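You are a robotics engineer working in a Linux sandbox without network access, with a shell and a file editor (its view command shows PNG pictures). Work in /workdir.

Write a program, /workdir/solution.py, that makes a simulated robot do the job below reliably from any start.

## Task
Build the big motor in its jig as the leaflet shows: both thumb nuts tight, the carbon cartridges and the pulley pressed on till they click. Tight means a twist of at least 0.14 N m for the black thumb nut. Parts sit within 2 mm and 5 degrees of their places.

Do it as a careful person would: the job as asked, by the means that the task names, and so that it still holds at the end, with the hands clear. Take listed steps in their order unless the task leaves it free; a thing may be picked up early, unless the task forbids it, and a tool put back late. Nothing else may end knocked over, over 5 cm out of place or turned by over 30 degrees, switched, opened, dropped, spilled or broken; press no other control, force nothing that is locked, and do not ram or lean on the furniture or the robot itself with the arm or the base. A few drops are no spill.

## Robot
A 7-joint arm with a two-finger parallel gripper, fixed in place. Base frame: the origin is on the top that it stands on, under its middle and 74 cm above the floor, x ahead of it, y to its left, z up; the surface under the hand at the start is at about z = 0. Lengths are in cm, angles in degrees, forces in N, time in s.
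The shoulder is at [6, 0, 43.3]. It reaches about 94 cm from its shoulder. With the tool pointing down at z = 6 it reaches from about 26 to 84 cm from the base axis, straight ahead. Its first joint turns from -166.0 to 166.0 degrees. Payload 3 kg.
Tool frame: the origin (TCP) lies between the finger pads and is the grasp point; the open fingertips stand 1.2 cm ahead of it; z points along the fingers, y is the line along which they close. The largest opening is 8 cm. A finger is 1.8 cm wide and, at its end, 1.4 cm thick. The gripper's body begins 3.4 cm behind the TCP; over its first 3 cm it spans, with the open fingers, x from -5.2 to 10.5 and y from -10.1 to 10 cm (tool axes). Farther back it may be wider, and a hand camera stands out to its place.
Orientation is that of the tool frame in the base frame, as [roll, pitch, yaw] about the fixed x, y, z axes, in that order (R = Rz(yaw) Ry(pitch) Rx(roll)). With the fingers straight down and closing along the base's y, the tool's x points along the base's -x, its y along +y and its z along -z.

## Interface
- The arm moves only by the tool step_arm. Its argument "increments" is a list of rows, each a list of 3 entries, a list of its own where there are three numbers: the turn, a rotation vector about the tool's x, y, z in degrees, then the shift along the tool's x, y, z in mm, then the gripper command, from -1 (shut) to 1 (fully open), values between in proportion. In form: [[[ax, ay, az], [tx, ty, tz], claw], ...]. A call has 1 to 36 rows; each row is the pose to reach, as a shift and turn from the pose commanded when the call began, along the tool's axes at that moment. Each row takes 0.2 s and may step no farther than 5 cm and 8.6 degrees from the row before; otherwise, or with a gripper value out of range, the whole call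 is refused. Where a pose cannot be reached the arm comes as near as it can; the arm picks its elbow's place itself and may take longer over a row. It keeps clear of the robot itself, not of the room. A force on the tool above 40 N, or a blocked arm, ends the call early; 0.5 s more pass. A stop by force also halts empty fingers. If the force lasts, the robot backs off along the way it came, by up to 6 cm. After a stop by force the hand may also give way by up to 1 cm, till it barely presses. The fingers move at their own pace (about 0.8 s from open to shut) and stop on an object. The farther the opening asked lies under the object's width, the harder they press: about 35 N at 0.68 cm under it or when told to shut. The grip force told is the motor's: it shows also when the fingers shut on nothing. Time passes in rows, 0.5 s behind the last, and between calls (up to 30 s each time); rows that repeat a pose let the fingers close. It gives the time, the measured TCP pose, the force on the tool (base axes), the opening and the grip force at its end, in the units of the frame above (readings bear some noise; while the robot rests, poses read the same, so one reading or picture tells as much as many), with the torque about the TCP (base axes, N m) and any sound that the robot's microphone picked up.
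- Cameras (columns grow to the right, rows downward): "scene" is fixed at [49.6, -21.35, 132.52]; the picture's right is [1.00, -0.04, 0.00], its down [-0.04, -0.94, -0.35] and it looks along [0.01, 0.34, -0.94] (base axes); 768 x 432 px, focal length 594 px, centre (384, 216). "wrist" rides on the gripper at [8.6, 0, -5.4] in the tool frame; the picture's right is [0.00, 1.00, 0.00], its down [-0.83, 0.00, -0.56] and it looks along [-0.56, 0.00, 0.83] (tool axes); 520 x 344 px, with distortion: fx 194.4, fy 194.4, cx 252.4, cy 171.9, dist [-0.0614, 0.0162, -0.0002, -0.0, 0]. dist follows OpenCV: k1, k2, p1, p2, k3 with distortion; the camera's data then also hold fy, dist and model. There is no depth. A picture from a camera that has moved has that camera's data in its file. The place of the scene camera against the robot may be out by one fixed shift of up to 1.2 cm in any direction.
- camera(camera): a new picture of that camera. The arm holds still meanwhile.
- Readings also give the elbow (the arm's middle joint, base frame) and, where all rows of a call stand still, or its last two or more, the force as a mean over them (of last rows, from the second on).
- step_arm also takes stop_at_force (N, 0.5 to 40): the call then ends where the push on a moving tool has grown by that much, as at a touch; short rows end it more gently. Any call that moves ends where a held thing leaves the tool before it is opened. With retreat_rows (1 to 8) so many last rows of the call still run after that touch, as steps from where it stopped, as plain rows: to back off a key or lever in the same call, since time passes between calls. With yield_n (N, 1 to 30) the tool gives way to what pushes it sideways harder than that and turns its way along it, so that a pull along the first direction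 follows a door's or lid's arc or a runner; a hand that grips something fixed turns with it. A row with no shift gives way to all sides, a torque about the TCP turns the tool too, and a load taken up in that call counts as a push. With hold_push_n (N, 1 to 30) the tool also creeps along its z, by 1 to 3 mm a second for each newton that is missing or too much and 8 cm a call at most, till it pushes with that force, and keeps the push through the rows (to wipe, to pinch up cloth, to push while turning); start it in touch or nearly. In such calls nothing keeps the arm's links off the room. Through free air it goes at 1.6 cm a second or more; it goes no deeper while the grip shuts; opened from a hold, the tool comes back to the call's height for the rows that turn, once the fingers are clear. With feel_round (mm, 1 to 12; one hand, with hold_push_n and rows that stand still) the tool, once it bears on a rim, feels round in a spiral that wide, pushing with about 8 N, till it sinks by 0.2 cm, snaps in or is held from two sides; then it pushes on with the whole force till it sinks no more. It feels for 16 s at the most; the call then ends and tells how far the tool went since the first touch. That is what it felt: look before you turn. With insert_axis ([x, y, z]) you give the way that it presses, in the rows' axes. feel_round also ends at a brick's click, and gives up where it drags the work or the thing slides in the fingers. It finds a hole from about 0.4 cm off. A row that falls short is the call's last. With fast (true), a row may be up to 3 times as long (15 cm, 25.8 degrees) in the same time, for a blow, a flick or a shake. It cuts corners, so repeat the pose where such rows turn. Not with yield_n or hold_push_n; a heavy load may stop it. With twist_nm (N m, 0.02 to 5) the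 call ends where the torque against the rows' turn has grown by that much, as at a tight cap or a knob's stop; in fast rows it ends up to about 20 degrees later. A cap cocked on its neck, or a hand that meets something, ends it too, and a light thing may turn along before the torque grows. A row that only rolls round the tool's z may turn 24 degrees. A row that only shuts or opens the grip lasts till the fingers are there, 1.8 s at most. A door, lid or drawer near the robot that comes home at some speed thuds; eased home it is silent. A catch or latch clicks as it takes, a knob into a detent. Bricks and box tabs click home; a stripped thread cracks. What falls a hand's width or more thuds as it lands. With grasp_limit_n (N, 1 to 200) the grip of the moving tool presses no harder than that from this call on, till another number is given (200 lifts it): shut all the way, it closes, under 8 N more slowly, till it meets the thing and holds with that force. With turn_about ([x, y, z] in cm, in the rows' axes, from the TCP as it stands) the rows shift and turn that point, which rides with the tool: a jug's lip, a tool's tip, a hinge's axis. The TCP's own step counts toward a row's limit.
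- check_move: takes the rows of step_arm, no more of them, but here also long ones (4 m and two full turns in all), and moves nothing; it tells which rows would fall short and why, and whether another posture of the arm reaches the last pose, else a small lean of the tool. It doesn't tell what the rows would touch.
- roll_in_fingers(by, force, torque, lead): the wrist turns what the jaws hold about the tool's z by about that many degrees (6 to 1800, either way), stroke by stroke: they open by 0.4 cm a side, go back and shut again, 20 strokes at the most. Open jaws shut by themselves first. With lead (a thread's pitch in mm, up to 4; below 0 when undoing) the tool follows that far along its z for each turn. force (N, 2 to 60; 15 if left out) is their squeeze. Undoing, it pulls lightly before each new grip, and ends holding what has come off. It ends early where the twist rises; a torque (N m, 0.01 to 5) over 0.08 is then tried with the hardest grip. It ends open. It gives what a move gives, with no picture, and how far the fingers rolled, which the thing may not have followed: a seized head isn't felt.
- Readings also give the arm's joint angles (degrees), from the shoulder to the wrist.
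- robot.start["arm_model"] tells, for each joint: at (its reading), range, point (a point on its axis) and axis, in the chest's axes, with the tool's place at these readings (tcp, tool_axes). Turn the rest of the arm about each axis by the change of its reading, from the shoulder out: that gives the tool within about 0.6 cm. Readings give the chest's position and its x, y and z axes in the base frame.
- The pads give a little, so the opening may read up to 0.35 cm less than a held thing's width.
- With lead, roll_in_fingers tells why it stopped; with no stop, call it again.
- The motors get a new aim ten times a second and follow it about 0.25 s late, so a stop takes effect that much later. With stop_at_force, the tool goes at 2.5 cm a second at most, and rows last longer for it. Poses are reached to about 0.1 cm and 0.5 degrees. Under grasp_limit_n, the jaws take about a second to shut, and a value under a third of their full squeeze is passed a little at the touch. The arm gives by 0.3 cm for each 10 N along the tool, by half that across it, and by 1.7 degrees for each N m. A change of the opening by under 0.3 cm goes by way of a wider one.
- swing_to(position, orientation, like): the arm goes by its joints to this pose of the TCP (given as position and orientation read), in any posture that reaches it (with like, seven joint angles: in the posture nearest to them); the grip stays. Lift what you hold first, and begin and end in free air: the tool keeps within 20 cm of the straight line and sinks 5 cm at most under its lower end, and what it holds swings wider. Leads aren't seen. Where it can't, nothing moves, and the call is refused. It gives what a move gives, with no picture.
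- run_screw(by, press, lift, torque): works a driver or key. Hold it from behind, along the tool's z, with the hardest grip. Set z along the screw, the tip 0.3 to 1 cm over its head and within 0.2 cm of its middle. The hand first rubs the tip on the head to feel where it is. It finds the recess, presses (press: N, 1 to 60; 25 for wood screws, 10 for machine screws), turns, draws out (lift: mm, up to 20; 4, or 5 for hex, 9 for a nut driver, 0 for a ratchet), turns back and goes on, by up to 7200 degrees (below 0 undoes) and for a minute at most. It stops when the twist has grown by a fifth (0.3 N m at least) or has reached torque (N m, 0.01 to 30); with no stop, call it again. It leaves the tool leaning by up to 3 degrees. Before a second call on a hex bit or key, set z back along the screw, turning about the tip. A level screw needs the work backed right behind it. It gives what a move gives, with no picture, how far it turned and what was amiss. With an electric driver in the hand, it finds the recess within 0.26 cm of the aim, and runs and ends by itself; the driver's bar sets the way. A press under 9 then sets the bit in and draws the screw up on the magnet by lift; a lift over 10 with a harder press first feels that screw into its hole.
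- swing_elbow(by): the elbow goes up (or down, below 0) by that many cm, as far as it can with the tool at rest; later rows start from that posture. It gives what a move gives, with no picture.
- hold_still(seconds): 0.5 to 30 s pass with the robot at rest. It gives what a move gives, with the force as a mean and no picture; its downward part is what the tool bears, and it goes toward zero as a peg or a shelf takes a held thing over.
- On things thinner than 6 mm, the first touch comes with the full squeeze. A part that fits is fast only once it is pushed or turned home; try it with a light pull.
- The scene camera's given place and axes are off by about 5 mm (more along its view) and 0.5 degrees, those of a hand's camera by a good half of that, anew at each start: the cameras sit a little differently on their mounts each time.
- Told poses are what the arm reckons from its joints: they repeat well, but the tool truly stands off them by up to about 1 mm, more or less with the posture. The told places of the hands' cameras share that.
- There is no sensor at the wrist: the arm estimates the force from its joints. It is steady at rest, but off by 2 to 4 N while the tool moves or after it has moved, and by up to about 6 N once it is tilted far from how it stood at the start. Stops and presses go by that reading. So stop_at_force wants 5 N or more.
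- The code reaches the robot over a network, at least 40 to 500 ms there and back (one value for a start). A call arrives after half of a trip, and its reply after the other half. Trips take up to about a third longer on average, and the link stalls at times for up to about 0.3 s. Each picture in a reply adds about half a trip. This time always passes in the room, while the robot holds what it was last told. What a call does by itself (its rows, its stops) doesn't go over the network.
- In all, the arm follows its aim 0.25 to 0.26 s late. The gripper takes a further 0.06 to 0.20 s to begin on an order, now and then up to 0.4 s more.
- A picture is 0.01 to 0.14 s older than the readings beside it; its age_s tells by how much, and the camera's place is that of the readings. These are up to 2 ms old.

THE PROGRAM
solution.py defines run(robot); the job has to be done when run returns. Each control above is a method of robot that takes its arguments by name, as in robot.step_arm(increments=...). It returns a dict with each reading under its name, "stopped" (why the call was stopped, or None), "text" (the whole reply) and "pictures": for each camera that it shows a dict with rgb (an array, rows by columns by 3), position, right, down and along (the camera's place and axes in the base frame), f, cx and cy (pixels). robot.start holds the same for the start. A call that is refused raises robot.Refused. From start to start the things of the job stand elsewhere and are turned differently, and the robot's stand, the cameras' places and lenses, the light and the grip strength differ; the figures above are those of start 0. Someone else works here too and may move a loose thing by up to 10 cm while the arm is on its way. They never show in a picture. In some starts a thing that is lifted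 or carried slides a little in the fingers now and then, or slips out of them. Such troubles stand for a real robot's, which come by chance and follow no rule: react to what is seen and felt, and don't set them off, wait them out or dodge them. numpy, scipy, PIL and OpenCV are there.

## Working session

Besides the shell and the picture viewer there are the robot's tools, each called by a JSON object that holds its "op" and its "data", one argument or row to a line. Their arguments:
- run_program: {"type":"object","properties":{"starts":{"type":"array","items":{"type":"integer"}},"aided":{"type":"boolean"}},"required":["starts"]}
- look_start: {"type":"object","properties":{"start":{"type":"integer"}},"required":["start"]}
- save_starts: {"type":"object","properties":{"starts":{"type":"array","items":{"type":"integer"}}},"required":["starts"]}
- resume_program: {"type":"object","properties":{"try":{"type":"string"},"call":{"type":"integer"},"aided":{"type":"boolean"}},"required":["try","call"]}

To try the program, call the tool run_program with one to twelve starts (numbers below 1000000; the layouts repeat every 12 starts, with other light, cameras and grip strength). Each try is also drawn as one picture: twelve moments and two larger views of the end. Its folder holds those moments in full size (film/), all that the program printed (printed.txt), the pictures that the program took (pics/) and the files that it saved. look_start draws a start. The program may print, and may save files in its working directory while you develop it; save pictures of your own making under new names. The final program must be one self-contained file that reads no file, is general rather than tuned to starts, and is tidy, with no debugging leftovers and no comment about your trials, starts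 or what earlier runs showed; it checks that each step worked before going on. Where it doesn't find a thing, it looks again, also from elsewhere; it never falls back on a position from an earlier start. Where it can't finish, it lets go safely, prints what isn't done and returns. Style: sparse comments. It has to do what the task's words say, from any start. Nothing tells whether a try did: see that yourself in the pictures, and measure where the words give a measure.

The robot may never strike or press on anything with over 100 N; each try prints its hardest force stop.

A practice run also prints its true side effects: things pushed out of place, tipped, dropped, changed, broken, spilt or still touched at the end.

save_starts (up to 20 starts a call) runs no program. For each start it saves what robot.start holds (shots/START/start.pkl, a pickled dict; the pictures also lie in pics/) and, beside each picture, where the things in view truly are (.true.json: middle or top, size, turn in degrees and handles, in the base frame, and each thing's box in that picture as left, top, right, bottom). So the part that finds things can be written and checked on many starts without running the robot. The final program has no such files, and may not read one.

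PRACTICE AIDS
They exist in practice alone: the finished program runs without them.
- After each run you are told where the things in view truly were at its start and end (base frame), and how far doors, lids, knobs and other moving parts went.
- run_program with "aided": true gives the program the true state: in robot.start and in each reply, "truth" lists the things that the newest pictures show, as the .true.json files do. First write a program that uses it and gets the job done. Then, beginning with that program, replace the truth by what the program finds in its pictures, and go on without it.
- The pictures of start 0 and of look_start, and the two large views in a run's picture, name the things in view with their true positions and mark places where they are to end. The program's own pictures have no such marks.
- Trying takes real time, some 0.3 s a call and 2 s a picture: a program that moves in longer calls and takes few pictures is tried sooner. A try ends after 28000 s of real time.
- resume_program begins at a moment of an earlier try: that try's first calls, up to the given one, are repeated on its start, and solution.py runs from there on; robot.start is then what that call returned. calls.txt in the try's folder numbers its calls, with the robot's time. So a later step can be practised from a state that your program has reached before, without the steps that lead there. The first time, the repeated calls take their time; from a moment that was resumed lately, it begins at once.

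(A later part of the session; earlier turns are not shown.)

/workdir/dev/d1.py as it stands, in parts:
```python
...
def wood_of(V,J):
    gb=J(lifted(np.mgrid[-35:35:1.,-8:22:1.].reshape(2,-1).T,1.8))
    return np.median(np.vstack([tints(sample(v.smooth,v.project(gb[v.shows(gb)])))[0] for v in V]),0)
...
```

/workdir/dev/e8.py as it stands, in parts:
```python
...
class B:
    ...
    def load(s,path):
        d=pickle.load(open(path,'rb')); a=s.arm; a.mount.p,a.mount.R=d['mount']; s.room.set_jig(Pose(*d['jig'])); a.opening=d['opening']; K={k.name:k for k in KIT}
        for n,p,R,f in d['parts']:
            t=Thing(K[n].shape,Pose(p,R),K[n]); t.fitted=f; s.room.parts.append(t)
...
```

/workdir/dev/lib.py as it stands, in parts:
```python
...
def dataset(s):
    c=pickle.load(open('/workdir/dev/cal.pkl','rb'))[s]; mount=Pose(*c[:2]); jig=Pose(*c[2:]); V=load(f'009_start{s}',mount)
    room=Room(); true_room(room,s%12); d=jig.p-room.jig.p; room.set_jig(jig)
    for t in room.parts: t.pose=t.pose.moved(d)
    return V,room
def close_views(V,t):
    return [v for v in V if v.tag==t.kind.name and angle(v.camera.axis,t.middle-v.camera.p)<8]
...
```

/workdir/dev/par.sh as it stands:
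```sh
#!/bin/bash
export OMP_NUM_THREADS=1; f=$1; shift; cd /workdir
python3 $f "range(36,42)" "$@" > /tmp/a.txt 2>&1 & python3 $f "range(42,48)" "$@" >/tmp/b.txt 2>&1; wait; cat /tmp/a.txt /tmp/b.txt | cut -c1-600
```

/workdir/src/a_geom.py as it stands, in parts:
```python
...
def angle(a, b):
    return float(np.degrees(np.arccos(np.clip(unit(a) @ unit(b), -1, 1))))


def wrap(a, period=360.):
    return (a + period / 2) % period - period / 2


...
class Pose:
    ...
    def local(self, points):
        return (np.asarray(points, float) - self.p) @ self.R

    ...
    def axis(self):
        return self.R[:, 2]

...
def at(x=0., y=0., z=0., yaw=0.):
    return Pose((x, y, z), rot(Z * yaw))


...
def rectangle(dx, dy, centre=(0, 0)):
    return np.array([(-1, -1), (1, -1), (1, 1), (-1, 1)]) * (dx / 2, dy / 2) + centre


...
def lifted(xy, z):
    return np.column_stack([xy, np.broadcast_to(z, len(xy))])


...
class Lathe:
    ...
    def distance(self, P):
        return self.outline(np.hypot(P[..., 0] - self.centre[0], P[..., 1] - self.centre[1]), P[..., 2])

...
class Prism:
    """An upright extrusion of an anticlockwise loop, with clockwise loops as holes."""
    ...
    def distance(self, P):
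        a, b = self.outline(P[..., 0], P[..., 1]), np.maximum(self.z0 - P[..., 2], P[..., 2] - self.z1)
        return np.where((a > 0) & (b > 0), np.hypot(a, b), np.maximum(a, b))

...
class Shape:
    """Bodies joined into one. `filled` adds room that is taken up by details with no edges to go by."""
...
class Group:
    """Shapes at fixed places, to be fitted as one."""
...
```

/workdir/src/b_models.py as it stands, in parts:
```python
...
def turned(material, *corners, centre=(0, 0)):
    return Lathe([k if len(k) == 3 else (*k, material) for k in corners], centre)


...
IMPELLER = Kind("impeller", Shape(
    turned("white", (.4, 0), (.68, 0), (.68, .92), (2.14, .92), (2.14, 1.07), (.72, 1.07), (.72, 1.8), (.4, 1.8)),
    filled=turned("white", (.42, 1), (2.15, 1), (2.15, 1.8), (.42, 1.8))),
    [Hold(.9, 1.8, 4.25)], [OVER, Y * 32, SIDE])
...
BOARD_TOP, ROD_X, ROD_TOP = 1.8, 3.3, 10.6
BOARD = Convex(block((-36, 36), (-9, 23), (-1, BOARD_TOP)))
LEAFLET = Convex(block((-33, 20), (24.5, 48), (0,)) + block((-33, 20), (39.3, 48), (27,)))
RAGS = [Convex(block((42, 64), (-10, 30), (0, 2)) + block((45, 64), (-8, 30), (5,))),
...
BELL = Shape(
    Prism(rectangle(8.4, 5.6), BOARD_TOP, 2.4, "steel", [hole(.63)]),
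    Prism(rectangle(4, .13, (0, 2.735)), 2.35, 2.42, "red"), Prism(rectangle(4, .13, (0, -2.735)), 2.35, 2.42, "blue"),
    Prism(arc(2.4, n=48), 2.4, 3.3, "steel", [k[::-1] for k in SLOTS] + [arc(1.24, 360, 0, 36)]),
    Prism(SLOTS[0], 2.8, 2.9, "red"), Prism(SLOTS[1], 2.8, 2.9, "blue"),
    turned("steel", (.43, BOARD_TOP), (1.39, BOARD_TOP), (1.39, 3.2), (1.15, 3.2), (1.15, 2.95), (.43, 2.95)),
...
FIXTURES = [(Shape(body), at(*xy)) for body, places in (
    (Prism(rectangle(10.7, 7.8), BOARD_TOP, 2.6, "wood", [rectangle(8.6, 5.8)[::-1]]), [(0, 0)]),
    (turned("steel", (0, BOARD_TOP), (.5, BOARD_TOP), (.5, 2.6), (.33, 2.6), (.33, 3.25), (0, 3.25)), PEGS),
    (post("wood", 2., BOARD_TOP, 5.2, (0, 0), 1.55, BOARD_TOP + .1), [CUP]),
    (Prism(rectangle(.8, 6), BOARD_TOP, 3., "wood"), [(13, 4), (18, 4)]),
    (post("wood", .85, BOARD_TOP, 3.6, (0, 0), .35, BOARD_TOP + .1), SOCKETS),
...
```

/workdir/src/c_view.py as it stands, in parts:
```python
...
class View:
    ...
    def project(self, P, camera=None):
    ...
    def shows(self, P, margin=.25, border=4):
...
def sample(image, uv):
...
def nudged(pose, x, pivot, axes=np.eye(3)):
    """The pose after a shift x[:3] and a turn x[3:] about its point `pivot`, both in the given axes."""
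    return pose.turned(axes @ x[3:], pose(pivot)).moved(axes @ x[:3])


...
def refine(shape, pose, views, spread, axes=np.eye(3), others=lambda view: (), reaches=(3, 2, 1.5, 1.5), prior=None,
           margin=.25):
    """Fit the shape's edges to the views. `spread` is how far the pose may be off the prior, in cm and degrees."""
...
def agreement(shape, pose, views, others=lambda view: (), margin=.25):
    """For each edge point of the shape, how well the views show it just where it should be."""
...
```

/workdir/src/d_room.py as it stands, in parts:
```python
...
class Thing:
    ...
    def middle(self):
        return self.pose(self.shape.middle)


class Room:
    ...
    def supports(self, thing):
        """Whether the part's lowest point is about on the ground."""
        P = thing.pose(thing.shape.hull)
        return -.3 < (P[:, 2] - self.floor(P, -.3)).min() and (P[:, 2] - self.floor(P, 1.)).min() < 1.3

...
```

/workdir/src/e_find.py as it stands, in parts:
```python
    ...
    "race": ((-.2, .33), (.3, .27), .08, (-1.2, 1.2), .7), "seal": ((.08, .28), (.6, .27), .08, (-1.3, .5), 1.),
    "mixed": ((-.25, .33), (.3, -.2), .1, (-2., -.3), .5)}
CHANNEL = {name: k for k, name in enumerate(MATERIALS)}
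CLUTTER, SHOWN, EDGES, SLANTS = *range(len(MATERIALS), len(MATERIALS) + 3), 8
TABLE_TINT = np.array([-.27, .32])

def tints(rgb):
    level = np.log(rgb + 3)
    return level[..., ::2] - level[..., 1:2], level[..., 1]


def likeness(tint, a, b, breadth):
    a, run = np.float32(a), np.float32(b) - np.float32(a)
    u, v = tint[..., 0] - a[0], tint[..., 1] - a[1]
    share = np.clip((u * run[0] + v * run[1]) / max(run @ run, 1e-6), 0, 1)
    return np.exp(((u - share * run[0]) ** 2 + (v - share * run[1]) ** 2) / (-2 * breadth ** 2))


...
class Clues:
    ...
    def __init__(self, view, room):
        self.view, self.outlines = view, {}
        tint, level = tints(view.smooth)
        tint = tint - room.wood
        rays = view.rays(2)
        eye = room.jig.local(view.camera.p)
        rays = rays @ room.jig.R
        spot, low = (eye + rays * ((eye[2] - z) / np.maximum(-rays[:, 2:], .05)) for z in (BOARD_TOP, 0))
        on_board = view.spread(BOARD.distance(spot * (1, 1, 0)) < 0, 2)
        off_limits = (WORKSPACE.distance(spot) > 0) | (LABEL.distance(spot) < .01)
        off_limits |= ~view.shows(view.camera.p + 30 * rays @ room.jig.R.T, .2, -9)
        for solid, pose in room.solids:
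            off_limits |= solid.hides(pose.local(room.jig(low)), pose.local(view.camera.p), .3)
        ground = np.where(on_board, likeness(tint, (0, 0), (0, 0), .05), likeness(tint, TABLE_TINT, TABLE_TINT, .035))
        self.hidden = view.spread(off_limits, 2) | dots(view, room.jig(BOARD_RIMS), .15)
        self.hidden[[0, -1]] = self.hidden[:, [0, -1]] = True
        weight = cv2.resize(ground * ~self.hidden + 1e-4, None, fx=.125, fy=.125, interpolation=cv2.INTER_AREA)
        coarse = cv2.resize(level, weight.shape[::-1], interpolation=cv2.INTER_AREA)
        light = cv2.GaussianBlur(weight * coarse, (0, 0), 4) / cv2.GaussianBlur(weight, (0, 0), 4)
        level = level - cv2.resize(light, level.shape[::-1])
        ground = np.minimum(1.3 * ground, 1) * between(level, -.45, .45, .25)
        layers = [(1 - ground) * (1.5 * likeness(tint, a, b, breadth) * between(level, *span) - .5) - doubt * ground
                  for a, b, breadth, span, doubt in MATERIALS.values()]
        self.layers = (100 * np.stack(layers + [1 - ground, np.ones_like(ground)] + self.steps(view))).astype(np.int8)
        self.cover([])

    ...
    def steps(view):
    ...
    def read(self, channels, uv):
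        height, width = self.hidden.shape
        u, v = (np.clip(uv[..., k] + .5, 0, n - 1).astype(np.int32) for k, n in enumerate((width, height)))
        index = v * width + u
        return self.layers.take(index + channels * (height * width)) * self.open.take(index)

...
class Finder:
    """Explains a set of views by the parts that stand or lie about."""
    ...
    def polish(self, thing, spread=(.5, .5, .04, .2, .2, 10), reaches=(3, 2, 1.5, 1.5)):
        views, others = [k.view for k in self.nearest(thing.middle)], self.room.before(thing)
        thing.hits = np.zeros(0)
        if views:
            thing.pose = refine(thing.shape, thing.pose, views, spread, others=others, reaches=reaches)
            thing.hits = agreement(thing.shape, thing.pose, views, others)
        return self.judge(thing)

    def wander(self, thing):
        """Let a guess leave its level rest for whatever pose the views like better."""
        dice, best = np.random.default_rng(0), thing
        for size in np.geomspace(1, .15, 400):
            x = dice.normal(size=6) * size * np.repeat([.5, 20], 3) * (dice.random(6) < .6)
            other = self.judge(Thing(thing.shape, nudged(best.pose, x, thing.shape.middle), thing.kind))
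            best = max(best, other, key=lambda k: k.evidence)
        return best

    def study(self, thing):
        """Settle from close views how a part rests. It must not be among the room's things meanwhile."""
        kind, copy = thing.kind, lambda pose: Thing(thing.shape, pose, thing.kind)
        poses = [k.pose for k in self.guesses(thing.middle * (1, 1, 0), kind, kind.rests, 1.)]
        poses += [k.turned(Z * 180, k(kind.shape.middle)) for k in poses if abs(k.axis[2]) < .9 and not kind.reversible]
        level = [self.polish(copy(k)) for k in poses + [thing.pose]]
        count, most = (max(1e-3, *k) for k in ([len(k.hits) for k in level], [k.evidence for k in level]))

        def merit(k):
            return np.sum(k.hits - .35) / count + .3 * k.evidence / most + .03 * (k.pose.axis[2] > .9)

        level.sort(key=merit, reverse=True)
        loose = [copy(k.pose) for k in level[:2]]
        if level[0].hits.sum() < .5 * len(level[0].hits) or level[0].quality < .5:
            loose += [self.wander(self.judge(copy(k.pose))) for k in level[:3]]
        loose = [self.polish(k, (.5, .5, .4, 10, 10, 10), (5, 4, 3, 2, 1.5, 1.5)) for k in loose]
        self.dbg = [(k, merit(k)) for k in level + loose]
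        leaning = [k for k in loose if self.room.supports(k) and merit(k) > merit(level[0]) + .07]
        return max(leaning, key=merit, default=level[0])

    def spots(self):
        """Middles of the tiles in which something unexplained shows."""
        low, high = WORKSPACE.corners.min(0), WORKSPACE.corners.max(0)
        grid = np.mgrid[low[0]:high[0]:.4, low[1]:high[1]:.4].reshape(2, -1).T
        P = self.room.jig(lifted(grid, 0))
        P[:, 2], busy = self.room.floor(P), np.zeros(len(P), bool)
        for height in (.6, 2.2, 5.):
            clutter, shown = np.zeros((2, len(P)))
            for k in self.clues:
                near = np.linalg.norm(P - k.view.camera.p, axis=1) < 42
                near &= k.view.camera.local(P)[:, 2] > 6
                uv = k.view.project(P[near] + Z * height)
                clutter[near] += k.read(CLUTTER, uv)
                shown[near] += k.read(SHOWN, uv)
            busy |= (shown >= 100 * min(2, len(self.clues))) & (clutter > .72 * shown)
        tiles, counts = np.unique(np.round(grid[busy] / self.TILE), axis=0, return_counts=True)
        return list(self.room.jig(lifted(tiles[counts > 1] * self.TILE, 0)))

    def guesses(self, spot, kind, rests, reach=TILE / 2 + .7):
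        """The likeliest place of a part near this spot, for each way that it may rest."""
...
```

View /workdir/pics/v.png

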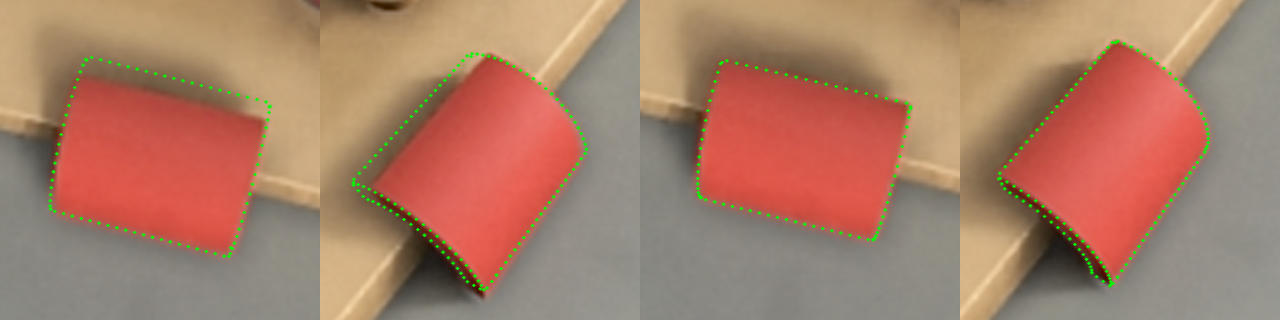

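```bash
cd /workdir; python3 - <<'E'
s=open('src/e_find.py').read()
a=s.index('    def wander('); b=s.index('    def spots(')
s=s[:a]+'''    def study(self, thing):
        """Settle from close views how a part rests. It must not be among the room's things meanwhile."""
        kind, dice = thing.kind, np.random.default_rng(0)
        poses = [k.pose for k in self.guesses(thing.middle * (1, 1, 0), kind, kind.rests, 1.)]
        poses += [k.turned(Z * 180, k(kind.shape.middle)) for k in poses if abs(k.axis[2]) < .9 and not kind.reversible]
        level = [self.polish(Thing(kind.shape, k, kind)) for k in poses + [thing.pose]]
        count, most = (max(3, *k) for k in ([len(k.hits) for k in level], [k.evidence for k in level]))

        def merit(k):
            return np.sum(k.hits - .35) / count + .3 * k.evidence / most + .03 * (k.pose.axis[2] > .9)

        def freed(pose):
            return self.polish(Thing(kind.shape, pose, kind), (.5, .5, .4, 10, 10, 10), (5, 3, 2, 1.5, 1.5))

        level.sort(key=merit, reverse=True)
        loose = [freed(k.pose) for k in level[:2]]
        for _ in range(30 * (level[0].hits.sum() < .45 * len(level[0].hits) and level[0].quality > .2)):
            kick = dice.normal(size=6) * np.repeat([.3, 15], 3)
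            loose.append(freed(nudged(max(loose, key=merit).pose, kick, kind.shape.middle)))
        self.dbg = [(k, merit(k)) for k in level + loose]
        best = max((k for k in loose if self.room.supports(k)), key=merit, default=level[0])
        differs = angle(best.pose.R[2], level[0].pose.R[2]) > 4.5 or abs(best.middle[2] - level[0].middle[2]) > .4
        return best if differs and merit(best) > merit(level[0]) + .1 else level[0]

'''+s[b:]
open('src/e_find.py','w').write(s)
E
rm -f /tmp/o_*; dev/par.sh dev/d2.py
```

```text
36 6s nut(22,-10)t90->t90 d0.06 q0.68 h0.66 m0.13
37 4s red(1,-14)t90->*t90 d0.07 q0.79 h0.84 m0.40
38 5s 
39 5s spacer(-28,-10)t0->*t0 d0.06 q0.54 h0.42 m0.08
40 4s impell(4,-11)t0->*t0 d0.12 q0.77 h0.75 m0.04 | nut(27,-13)t180->*t180 d0.07 q0.60 h0.56 m0.13
41 4s 
42 6s blue(-29,-14)t90->*t91 d0.13 q0.82 h0.83 m0.64 | housin(6,-14)t90->t90 d0.07 q0.51 h0.63 m0.62
43 5s 
44 6s red(-15,-9)t90->*t90 d0.03 q0.85 h0.91 m0.40 | spacer(-26,-0)t0->*t0 d0.11 q-0.01 h0.22 m0.09
45 4s plate(27,5)t8->*t8 d0.09 q0.80 h0.77 m0.44
46 5s 
47 4s armatu(-18,-15)t77->t77 d0.22 q0.61 h0.49 m0.41
```

```bash
cd /workdir; python3 - <<'E'
def sub(f,a,b):
    s=open(f).read(); assert a in s,(f,a); open(f,'w').write(s.replace(a,b,1))
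sub('src/b_models.py','(2.14, 1.07), (.72, 1.07)','(2.14, 1.07, "ribbed"), (.72, 1.07)')
sub('src/e_find.py','''    "mixed": ((-.25, .33), (.3, -.2), .1, (-2., -.3), .5)}
''','''    "mixed": ((-.25, .33), (.3, -.2), .1, (-2., -.3), .5), "ribbed": ((-.19, .28), (-.1, .14), .04, (-.9, 1.), .7)}
''')
sub('src/e_find.py','''        self.layers = (100 * np.stack(layers + [1 - ground, np.ones_like(ground)] + self.steps(view))).astype(np.int8)
''','''        steps = self.steps(view)
        busy = cv2.blur(np.max(steps, 0), (7, 7))
        for name, cap in (("ribbed", 1.5 * busy), ("white", 1 - 1.3 * busy)):
            layers[CHANNEL[name]] = np.minimum(layers[CHANNEL[name]], cap)
        self.layers = (100 * np.stack(layers + [1 - ground, np.ones_like(ground)] + steps)).astype(np.int8)
''')
E
cat > dev/d4.py <<'E'
exec(open('/workdir/dev/d1.py').read().split("if __name__")[0])
for s in eval(sys.argv[1]):
    V,room=dataset(s); J=room.jig; room.wood=wood_of([v for v in V if v.tag=='over'],J); out=[]
    for t in list(room.parts):
        W=close_views(V,t)[:2]
        if t.kind is not IMPELLER: continue
        room.parts.remove(t); F=Finder(room,W); g0=max(F.guesses(t.middle*(1,1,0),t.kind,t.kind.rests,1.),key=lambda k:k.evidence); g=F.study(g0)
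        print(s,np.round(room.wood,2),[f"t{angle(k.pose.axis,Z):.0f} q{k.quality:.2f} m{m:.2f}" for k,m in F.dbg if k.pose.axis[2]>.99 or k.pose.axis[2]<-.99][1:])
E
dev/par.sh dev/d4.py
```

```text
36 [ 0.25 -0.36] ['t0 q0.77 m0.69', 't180 q0.26 m0.36', 't1 q0.78 m0.71', 't2 q0.78 m0.71']
37 [ 0.22 -0.34] ['t0 q0.78 m0.68', 't180 q0.20 m0.25', 't1 q0.76 m0.70', 't1 q0.77 m0.69']
38 [ 0.25 -0.4 ] ['t0 q0.76 m0.73', 't180 q0.19 m0.32', 't1 q0.76 m0.73', 't1 q0.76 m0.74']
39 [ 0.21 -0.39] ['t0 q0.72 m0.64', 't0 q0.37 m0.20', 't180 q0.15 m0.05', 't180 q-0.04 m0.00', 't0 q0.74 m0.66', 't0 q0.74 m0.66']
40 [ 0.25 -0.43] ['t0 q0.74 m0.70', 't180 q0.21 m0.34', 't1 q0.74 m0.72', 't1 q0.73 m0.71']
41 [ 0.19 -0.34] ['t0 q0.78 m0.66', 't0 q0.42 m0.22', 't180 q0.22 m0.07', 't180 q0.05 m0.01', 't1 q0.79 m0.69', 't1 q0.80 m0.69']
42 [ 0.26 -0.44] ['t0 q0.77 m0.66', 't180 q0.15 m0.07', 't2 q0.77 m0.67', 't2 q0.77 m0.67']
43 [ 0.26 -0.39] ['t0 q0.78 m0.73', 't180 q0.24 m0.36', 't0 q0.78 m0.74', 't1 q0.78 m0.72']
44 [ 0.24 -0.37] ['t0 q0.79 m0.69', 't180 q0.23 m0.36', 't0 q0.79 m0.69', 't0 q0.79 m0.69']
45 [ 0.2  -0.38] ['t0 q0.68 m0.70', 't180 q0.16 m0.31', 't1 q0.68 m0.71', 't0 q0.67 m0.71']
46 [ 0.29 -0.44] ['t0 q0.78 m0.68', 't180 q0.22 m0.34', 't1 q0.77 m0.70', 't0 q0.77 m0.70']
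47 [ 0.18 -0.36] ['t0 q0.80 m0.67', 't180 q0.26 m0.25', 't0 q0.47 m0.14', 't180 q-0.02 m-0.09', 't2 q0.81 m0.75', 't1 q0.80 m0.75']
```

```bash
cd /workdir; cat >> src/e_find.py <<'E'


def find_jig(views):
    """The jig's rough pose and the tint of its board, or None."""
    size, centre = 161, np.array([50., 0.])
    P = lifted(np.mgrid[:size, :size][::-1].reshape(2, -1).T - size // 2 + centre, BOARD_TOP)
    seen = [(k.shows(P), tints(sample(k.smooth, k.project(P)))[0]) for k in views]
    votes = sum(shown * (2 * likeness(tint, *WOOD_TINTS, .11) - 1) for shown, tint in seen)
    wood = np.clip(votes, -1, 1).reshape(size, size).astype(np.float32)
    found = []
    for yaw in range(0, 180, 2):
        warp = cv2.getRotationMatrix2D((size // 2, size // 2), yaw, 1)
        upright = cv2.warpAffine(wood, warp, (size, size))
        inner, outer = (cv2.boxFilter(upright, -1, k, normalize=False) for k in ((73, 33), (81, 41)))
        _, score, _, spot = cv2.minMaxLoc(2 * inner - outer)
        found.append((score, yaw, cv2.invertAffineTransform(warp) @ (*spot, 1) - size // 2 + centre))
    score, yaw, middle = max(found, key=lambda k: k[0])
    if score < .4 * 72 * 32:
        return None
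    shape = Group([(PLANK, Pose()), (BELL, Pose())] + FIXTURES, BOARD.corners.mean(0))
    jigs = [refine(shape, at(*middle, 0, k) @ at(*-shape.middle[:2]), views, [2, 2, .05, .05, .05, 3],
                   reaches=(6, 5, 4, 3, 2, 2)) for k in (yaw, yaw + 180)]
    jig = max(jigs, key=lambda k: agreement(shape, k, views).mean())
    on_board = BOARD.distance(jig.local(P) * (1, 1, 0)) < -.9
    return at(*jig.p[:2], 0, jig.yaw), np.median(np.vstack([tint[shown & on_board] for shown, tint in seen]), 0)
E
python3 - <<'E'
def sub(f,a,b):
    s=open(f).read(); assert a in s,(f,a); open(f,'w').write(s.replace(a,b,1))
sub('/workdir/src/e_find.py','TABLE_TINT = np.array([-.27, .32])','TABLE_TINT, WOOD_TINTS = (-.27, .32), ((.18, -.33), (.3, -.48))')
sub('/workdir/src/b_models.py','LEAFLET = ','PLANK = Shape(Prism(rectangle(72, 32, (0, 7)), BOARD_TOP - .1, BOARD_TOP, "wood"), step=2.)\nLEAFLET = ')
E
cat > dev/d5.py <<'E'
exec(open('/workdir/dev/d1.py').read().split("if __name__")[0])
for s in eval(sys.argv[1]):
    V,room=dataset(s); J=room.jig; W=[v for v in load(f'009_start{s}') if v.tag=='over']; t0=time.time(); j,w=find_jig(W)
    shape = Group([(PLANK, Pose()), (BELL, Pose())] + FIXTURES, BOARD.corners.mean(0))
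    print(s,np.round(j.p-J.p,2),round(wrap(j.yaw-J.yaw),2),np.round(w,2),f'{time.time()-t0:.1f}s',[round(agreement(shape,k,W).mean(),2) for k in (j,j.turned(Z*180,j(shape.middle)))])
E
dev/par.sh dev/d5.py; grep -n "over\|survey" dev/e5.py dev/e6.py | head
```

```text
Traceback (most recent call last):
  File "/workdir/dev/d5.py", line 1, in <module>
    exec(open('/workdir/dev/d1.py').read().split("if __name__")[0])
    ~~~~^^^^^^^^^^^^^^^^^^^^^^^^^^^^^^^^^^^^^^^^^^^^^^^^^^^^^^^^^^^
  File "<string>", line 1, in <module>
  File "<string>", line 3, in <module>
  File "/workdir/src/b_models.py", line 130, in <module>
    PLANK = Shape(Prism(rectangle(72, 32, (0, 7)), BOARD_TOP - .1, BOARD_TOP, "wood"), step=2.)
  File "/workdir/src/a_geom.py", line 233, in __init__
    self.hull = corners[ConvexHull(corners).vertices]
                        ~~~~~~~~~~^^^^^^^^^
  File "scipy/spatial/_qhull.pyx", line 2492, in scipy.spatial._qhull.ConvexHull.__init__
  File "scipy/spatial/_qhull.pyx", line 356, in scipy.spatial._qhull._Qhull.__init__
scipy.spatial._qhull.QhullError: QH6154 Qhull precision error: Initial simplex is flat (facet 1 is coplanar with the interior point)

While executing:  | qhull i Qt
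Options selected for Qhull 2020.2.r 2020/08/31:
  run-id 515781649  incidence  Qtriangulate  _pre-merge  _zero-centrum
  _max-width 72  Error-roundoff 4.9e-14  _one-merge 3.4e-13
  _near-inside 1.7e-12  Visible-distance 9.8e-14  U-max-coplanar 9.8e-14
  Width-outside 2e-13  _wide-facet 5.9e-13  _maxoutside 3.9e-13

The input to qhull appears to be less than 3 dimensional, or a
computation has overflowed.

Qhull could not construct a clearly convex simplex from points:
- p52(v4):    35    23   1.8
- p0(v3):   -35    -9   1.8
- p36(v2):    36    -8   1.8
- p88(v1):   -36    22   1.8

The center point is coplanar with a facet, or a vertex is coplanar
with a neighboring facet.  The maximum round off error for
computing distances is 4.9e-14.  The center point, facets and distances
to the center point are as follows:

center point        0        7      1.8

facet p0 p36 p88 distance=    0
facet p52 p36 p88 distance=    0
facet p52 p0 p88 distance=    0
facet p52 p0 p36 distance=    0

These points either have a maximum or minimum x-coordinate, or
they maximize the determinant for k coordinates.  Trial points
are first selected from points that maximize a coordinate.

The min and max coordinates for each dimension are:
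  0:       -36        36  difference=   72
  1:        -9        23  difference=   32
  2:       1.8       1.8  difference=    0

If the input should be full dimensional, you have several options that
may determine an initial simplex:
  - use 'QJ'  to joggle the input and make it full dimensional
  - use 'QbB' to scale the points to the unit cube
  - use 'QR0' to randomly rotate the input for different maximum points
  - use 'Qs'  to search all points for the initial simplex
  - use 'En'  to specify a maximum roundoff error less than 4.9e-14.
  - trace execution with 'T3' to see the determinant for each point.

If the input is lower dimensional:
  - use 'QJ' to joggle the input and make it full dimensional
  - use 'Qbk:0Bk:0' to delete coordinate k from the input.  You should
    pick the coordinate with the least range.  The hull will have the
    correct topology.
  - determine the flat containing the points, rotate the points
    into a coordinate plane, and delete the other coordinates.
  - add one or more points to make the input full dimensional.

Traceback (most recent call last):
  File "/workdir/dev/d5.py", line 1, in <module>
    exec(open('/workdir/dev/d1.py').read().split("if __name__")[0])
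    ~~~~^^^^^^^^^^^^^^^^^^^^^^^^^^^^^^^^^^^^^^^^^^^^^^^^^^^^^^^^^^^
  File "<string>", line 1, in <module>
  File "<string>", line 3, in <module>
  File "/workdir/src/b_models.py", line 130, in <module>
    PLANK = Shape(Prism(rectangle(72, 32, (0, 7)), BOARD_TOP - .1, BOARD_TOP, "wood"), step=2.)
  File "/workdir/src/a_geom.py", line 233, in __init__
    self.hull = corners[ConvexHull(corners).vertices]
                        ~~~~~~~~~~^^^^^^^^^
  File "scipy/spatial/_qhull.pyx", line 2492, in scipy.spatial._qhull.ConvexHull.__init__
  File "scipy/spatial/_qhull.pyx", line 356, in scipy.spatial._qhull._Qhull.__init__
scipy.spatial._qhull.QhullError: QH6154 Qhull precision error: Initial simplex is flat (facet 1 is coplanar with the interior point)

While executing:  | qhull i Qt
Options selected for Qhull 2020.2.r 2020/08/31:
  run-id 515781649  incidence  Qtriangulate  _pre-merge  _zero-centrum
  _max-width 72  Error-roundoff 4.9e-14  _one-merge 3.4e-13
  _near-inside 1.7e-12  Visible-distance 9.8e-14  U-max-coplanar 9.8e-14
  Width-outside 2e-13  _wide-facet 5.9e-13  _maxoutside 3.9e-13

The input to qhull appears to be less than 3 dimensional, or a
computation has overflowed.

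Qhull could not construct a clearly convex simplex from points:
- p52(v4):    35    23   1.8
- p0(v3):   -35    -9   1.8
- p36(v2):    36    -8   1.8
- p88(v1):   -36    22   1.8

The center point is coplanar with a facet, or a vertex is coplanar
with a neighboring facet.  The maximum round off error for
computing distances is 4.9e-14.  The center point, facets and distances
to the center point are as follows:

center point        0        7      1.8

facet p0 p36 p88 distance=    0
facet p52 p36 p88 distance=    0
facet p52 p0 p88 distance=    0
facet p52 p0 p36 distance=    0

These points either have a maximum or minimum x-coordinate, or
they maximize the determinant for k coordinates.  Trial points
are first selected from points that maximize a coordinate.

The min and max coordinates for each dimension are:
  0:       -36        36  difference=   72
  1:        -9        23  difference=   32
  2:       1.8       1.8  difference=    0

If the input should be full dimensional, you have several options that
may determine an initial simplex:
  - use 'QJ'  to joggle the input and make it full dimensional
  - use 'QbB' to scale the points to the unit cube
  - use 'QR0' to randomly rotate the input for different maximum points
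  - use 'Qs'  to search all points for the initial simplex
  - use 'En'  to specify a maximum roundoff error less than 4.9e-14.
  - trace execution with 'T3' to see the determinant for each point.

If the input is lower dimensional:
  - use 'QJ' to joggle the input and make it full dimensional
  - use 'Qbk:0Bk:0' to delete coordinate k from the input.  You should
    pick the coordinate with the least range.  The hull will have the
    correct topology.
  - determine the flat containing the points, rotate the points
    into a coordinate plane, and delete the other coordinates.
  - add one or more points to make the input full dimensional.

dev/e6.py:10:        a.travel(Pose(eye-R@a.lens.p,R)); keep(a.look(),'over')
dev/e6.py:19:        see(J([x,y,1.8]),24,J.yaw+90,20,'survey')
dev/e6.py:27:    a.travel(a.overhead(a.aim))
```

```bash
cd /workdir; sed -i 's/BOARD_TOP - .1, BOARD_TOP, "wood"), step=2.)/0, BOARD_TOP, "wood"), step=2.)/' src/b_models.py; sed -i 's/| cut -c1-600/| cut -c1-600 | tail -n 26/' dev/par.sh; dev/par.sh dev/d5.py; sed -n 5,20p dev/e6.py
```

```text
36 [-0.31 -0.14  0.06] -0.01 [ 0.25 -0.36] 0.4s [np.float64(0.64), np.float64(0.35)]
37 [ 0.1   0.11 -0.  ] 0.13 [ 0.22 -0.34] 0.4s [np.float64(0.63), np.float64(0.32)]
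38 [-0.04  0.17 -0.01] -0.27 [ 0.25 -0.4 ] 0.4s [np.float64(0.65), np.float64(0.35)]
39 [ 0.15 -0.11  0.03] -0.03 [ 0.21 -0.39] 0.6s [np.float64(0.4), np.float64(0.19)]
40 [ 0.04 -0.11 -0.01] -0.16 [ 0.25 -0.43] 0.4s [np.float64(0.72), np.float64(0.36)]
41 [ 0.3   0.14 -0.01] -0.59 [ 0.19 -0.34] 0.4s [np.float64(0.61), np.float64(0.33)]
42 [-0.22  0.06  0.03] -0.42 [ 0.26 -0.44] 0.4s [np.float64(0.64), np.float64(0.32)]
43 [0.33 0.46 0.03] 0.14 [ 0.26 -0.39] 0.4s [np.float64(0.68), np.float64(0.35)]
44 [-0.11  0.04  0.03] 0.06 [ 0.24 -0.37] 0.4s [np.float64(0.72), np.float64(0.35)]
45 [-0.17 -0.17  0.04] 0.31 [ 0.2  -0.38] 0.5s [np.float64(0.76), np.float64(0.43)]
46 [0.2  0.36 0.05] -0.11 [ 0.29 -0.44] 0.6s [np.float64(0.48), np.float64(0.22)]
47 [-0.08 -0.05 -0.01] 0.18 [ 0.18 -0.36] 0.5s [np.float64(0.52), np.float64(0.22)]
def go(robot):
    room=Room(); a=Arm(robot,room); K=a.kinematics; L=which(robot); print('L',L)
    t0=time.process_time()
    for az in (-15,25):
        R=pointing(az,30); eye=K.shoulder*[1,1,0]+rot(Z*az)@[45,0,60]
        a.travel(Pose(eye-R@a.lens.p,R)); keep(a.look(),'over')
    true_room(room,L); J=room.jig
    def see(p,d,yaw,pitch,tag):
        g=a.vantage(np.array(p),d,yaw,pitch)
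        if g is None: print('no vantage',tag); return
        try: a.travel(g)
        except Trouble as e: print(tag,e,g.p,a.tool.p,a.reply['text'][:300])
        keep(a.look(),tag,truth=a.reply.get('truth'))
    for x,y in [(-27,-7),(-9,-7),(9,-7),(28,-7),(28,12),(9,12),(-9,12),(-27,12)]:
        see(J([x,y,1.8]),24,J.yaw+90,20,'survey')
    az=K.polar(J)[0]
```

```bash
cd /workdir; ls runs | tail -n 12 | tr '\n' ' '; grep -h "shaft" runs/01*/log.txt | head; grep -h " sq" runs/019*/log.txt | cut -c1-330 | sed 's/np.float64//g'; grep -h "anchor\|inhand" runs/015_start38/log.txt | head -n 24; cat dev/p1.py
```

```text
010_start46 011_start38 011_start43 011_start46 012_start38 013_start38 014_start38 015_start38 016_start38 017_start38 018_start38 019_start38  shaft [ 0.04 -0.02  0.  ]
 shaft [0.02 0.01 0.  ]
 shaft [0.   0.03 0.  ]
 shaft [0.03 0.06 0.  ]
 shaft [ 0.03 -0.    0.  ]
  sq 0 open -0.01 0.02 (2.98, 0.0, (-0.06)) (2.98, (-0.06)) (2.98, (0.03)) (2.98, (-0.07)) (2.98, (-0.01)) (2.98, (0.11)) (2.98, (0.07)) (2.98, (0.1)) (2.98, (0.1)) (2.98, (0.03)) [(-168.0, 9.4, 0)]
  sq 8 open 0.04 0.03 (1.99, 9.8, (0.08)) (2.04, (-0.07)) (2.04, (0.16)) (2.04, (0.04)) (2.02, (0.03)) (1.97, (0.01)) (1.92, (-0.01)) (1.97, (0.06)) (1.99, (0.07)) (2.04, (0.17)) [(-171.0, 9.4, 0)]
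  sq 8 open 0.0 0.03 (1.97, 8.5, (0.05)) (2.02, (0.03)) (2.04, (0.12)) (2.04, (0.09)) (2.04, (0.05)) (1.99, (0.02)) (1.94, (-0.01)) (1.92, (0.24)) (1.97, (0.11)) (2.02, (0.17)) [(-173.0, 9.4, 0)]
  sq 15 open 0.07 -0.03 (1.92, 13.1, (0.06)) (1.97, (0.18)) (1.99, (0.07)) (2.02, (0.12)) (2.02, (0.1)) (1.99, (-0.05)) (1.94, (-0.05)) (1.9, (0.1)) (1.9, (0.17)) (1.9, (0.21)) [(175.0, 9.4, 0)]
  sq 25 open 0.12 0.03 (1.92, 21.3, (-0.01)) (1.87, (0.07)) (1.87, (0.32)) (1.87, (0.28)) (1.9, (0.32)) (1.92, (0.33)) (1.97, (0.25)) (1.99, (0.21)) (1.99, (0.11)) (1.97, (0.14)) [(158.0, 9.4, 0)]
  sq 35 open -0.04 0.08 (1.97, 36.9, (-0.02)) (1.97, (0.14)) (1.94, (0.05)) (1.9, (0.02)) (1.87, (0.22)) (1.87, (0.43)) (1.87, (0.36)) (1.87, (0.41)) (1.87, (0.54)) (1.87, (0.49)) [(135.0, 9.4, 0)]
  sq 200 open -0.05 0.07 (1.87, 37.3, (0.01)) (1.87, (0.39)) (1.9, (0.61)) (1.94, (0.36)) (1.97, (0.27)) (1.97, (0.09)) (1.97, (0.15)) (1.92, (0.16)) (1.87, (-0.19)) (1.87, (0.18)) [(130.0, 9.4, 0)]
  sq 200 open 0.01 0.07 (1.9, 37.1, (0.05)) (1.87, (-0.04)) (1.87, (0.46)) (1.9, (0.41)) (1.94, (0.34)) (1.97, (0.28)) (1.97, (0.22)) (1.97, (0.21)) (1.92, (0.12)) (1.87, (-0.03)) [(125.0, 9.4, 0)]
 inhand [-0.06 -0.02 -0.02] [-0.33  1.04 -0.44] 0.72
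 inhand [ 0.09  0.16 -0.01] [-0.04 -0.43  0.72] 0.72
 anchor [-0.01  0.03 -0.05] 0.01
 inhand [-0.03  0.   -0.01] [ 0.11 -0.18 -0.08] 0.72
 inhand [-0.05  0.06 -0.03] [-0.04  1.02  0.15] 0.77
 inhand [ 0.01  0.01 -0.01] [-0.14  0.3  -0.45] 0.77
 anchor [ 0.03  0.01 -0.07] 0.08
 inhand [ 0.02  0.02 -0.01] [-0.02 -0.11 -0.3 ] 0.77
 inhand [ 0.    0.03 -0.04] [ 0.03 -0.29 -0.  ] 0.77
 inhand [-0.04 -0.   -0.02] [-0.15  0.37 -0.  ] 0.77
 anchor [-0.    0.01  0.02] -0.14
 inhand [-0.09  0.02 -0.02] [ 0.1  -0.55  0.  ] 1.22
 inhand [0.01 0.02 0.01] [ 0.05 -0.52  0.  ] 1.22
 anchor [ 0.03 -0.04 -0.01] -0.06
 inhand [-0.07  0.03 -0.  ] [0.31 0.28 0.19] 5.16
 inhand [-0.    0.02 -0.02] [0.09 0.14 0.06] 5.16
 anchor [-0.06  0.01 -0.  ] 0.03
 inhand [-0.    0.12 -0.07] [-0.04 -0.16 -0.15] 5.4
 inhand [-0.01 -0.02  0.02] [-0.01  0.33  0.12] 5.4
 anchor [ 0.04 -0.01  0.  ] 0.06
 inhand [-0.08  0.07 -0.05] [ 0.31 -0.43  0.01] 2.18
 inhand [ 0.   -0.01 -0.02] [ 0.13 -0.02  0.  ] 2.18
 anchor [ 0.02 -0.01 -0.06] 0.12
from lib import *
from fake import Fake
import time
SEATS=[(BEARING,at(z=2.95)),(BLUE_POLE,at(z=2.9,yaw=180)),(RED_POLE,at(z=2.9)),(ARMATURE,at(z=1.8)),(SPACER,at(z=7.56)),(HOUSING,at(z=2.4+.55)),(PLATE,at(z=8.4)),(BEARING,at(z=9.4)),
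 (NUT,at(-3.3,0,9.4)),(NUT,at(3.3,0,9.4)),(CARTRIDGE,at(0,2.04,7.8)),(CARTRIDGE,at(0,-2.04,7.8)),(IMPELLER,at(z=10.1)),(PULLEY,at(z=11.9))]
for s in eval(sys.argv[1]):
    V,room=dataset(s); arm=Arm(Fake(s%12),room); print('---',s)
    for t in room.parts:
        t.pose.p[2]+=(PEG_SHOULDER+room.jig.p[2] if t.kind is BEARING else room.floor(t.middle,.3))-t.pose(t.shape.hull)[:,2].min()
    for kind,seat in SEATS:
        t=[k for k in room.parts if k.kind is kind and not k.fitted][0]; t0=time.time(); goal=room.jig@seat
        r=choose(Site(arm,t,kind.stances(t.pose)),Site(arm,t,kind.stances(goal,flips=False),plays=(.7,),upward=True))
        f=lambda k:f"lean{angle(k.tool.axis,-Z):.0f} tw{arm.kinematics.polar(k.tool)[5]:.0f} c{k.cost:.1f} op{k.opening-k.grasp.hold.width:.1f}"
        print(f"{kind.name[:12]:12} {time.time()-t0:.1f}s",r and f"ov{r[0].grasp.overlap:.2f} w{r[0].grasp.hold.width} | {f(r[0])} | {f(r[1])} psi{wrap(heading(r[1].tool.R[:,1])-90-room.jig.yaw):.0f}")
        t.pose=goal.moved(-.55*Z*(kind is HOUSING)); t.fitted=True
```

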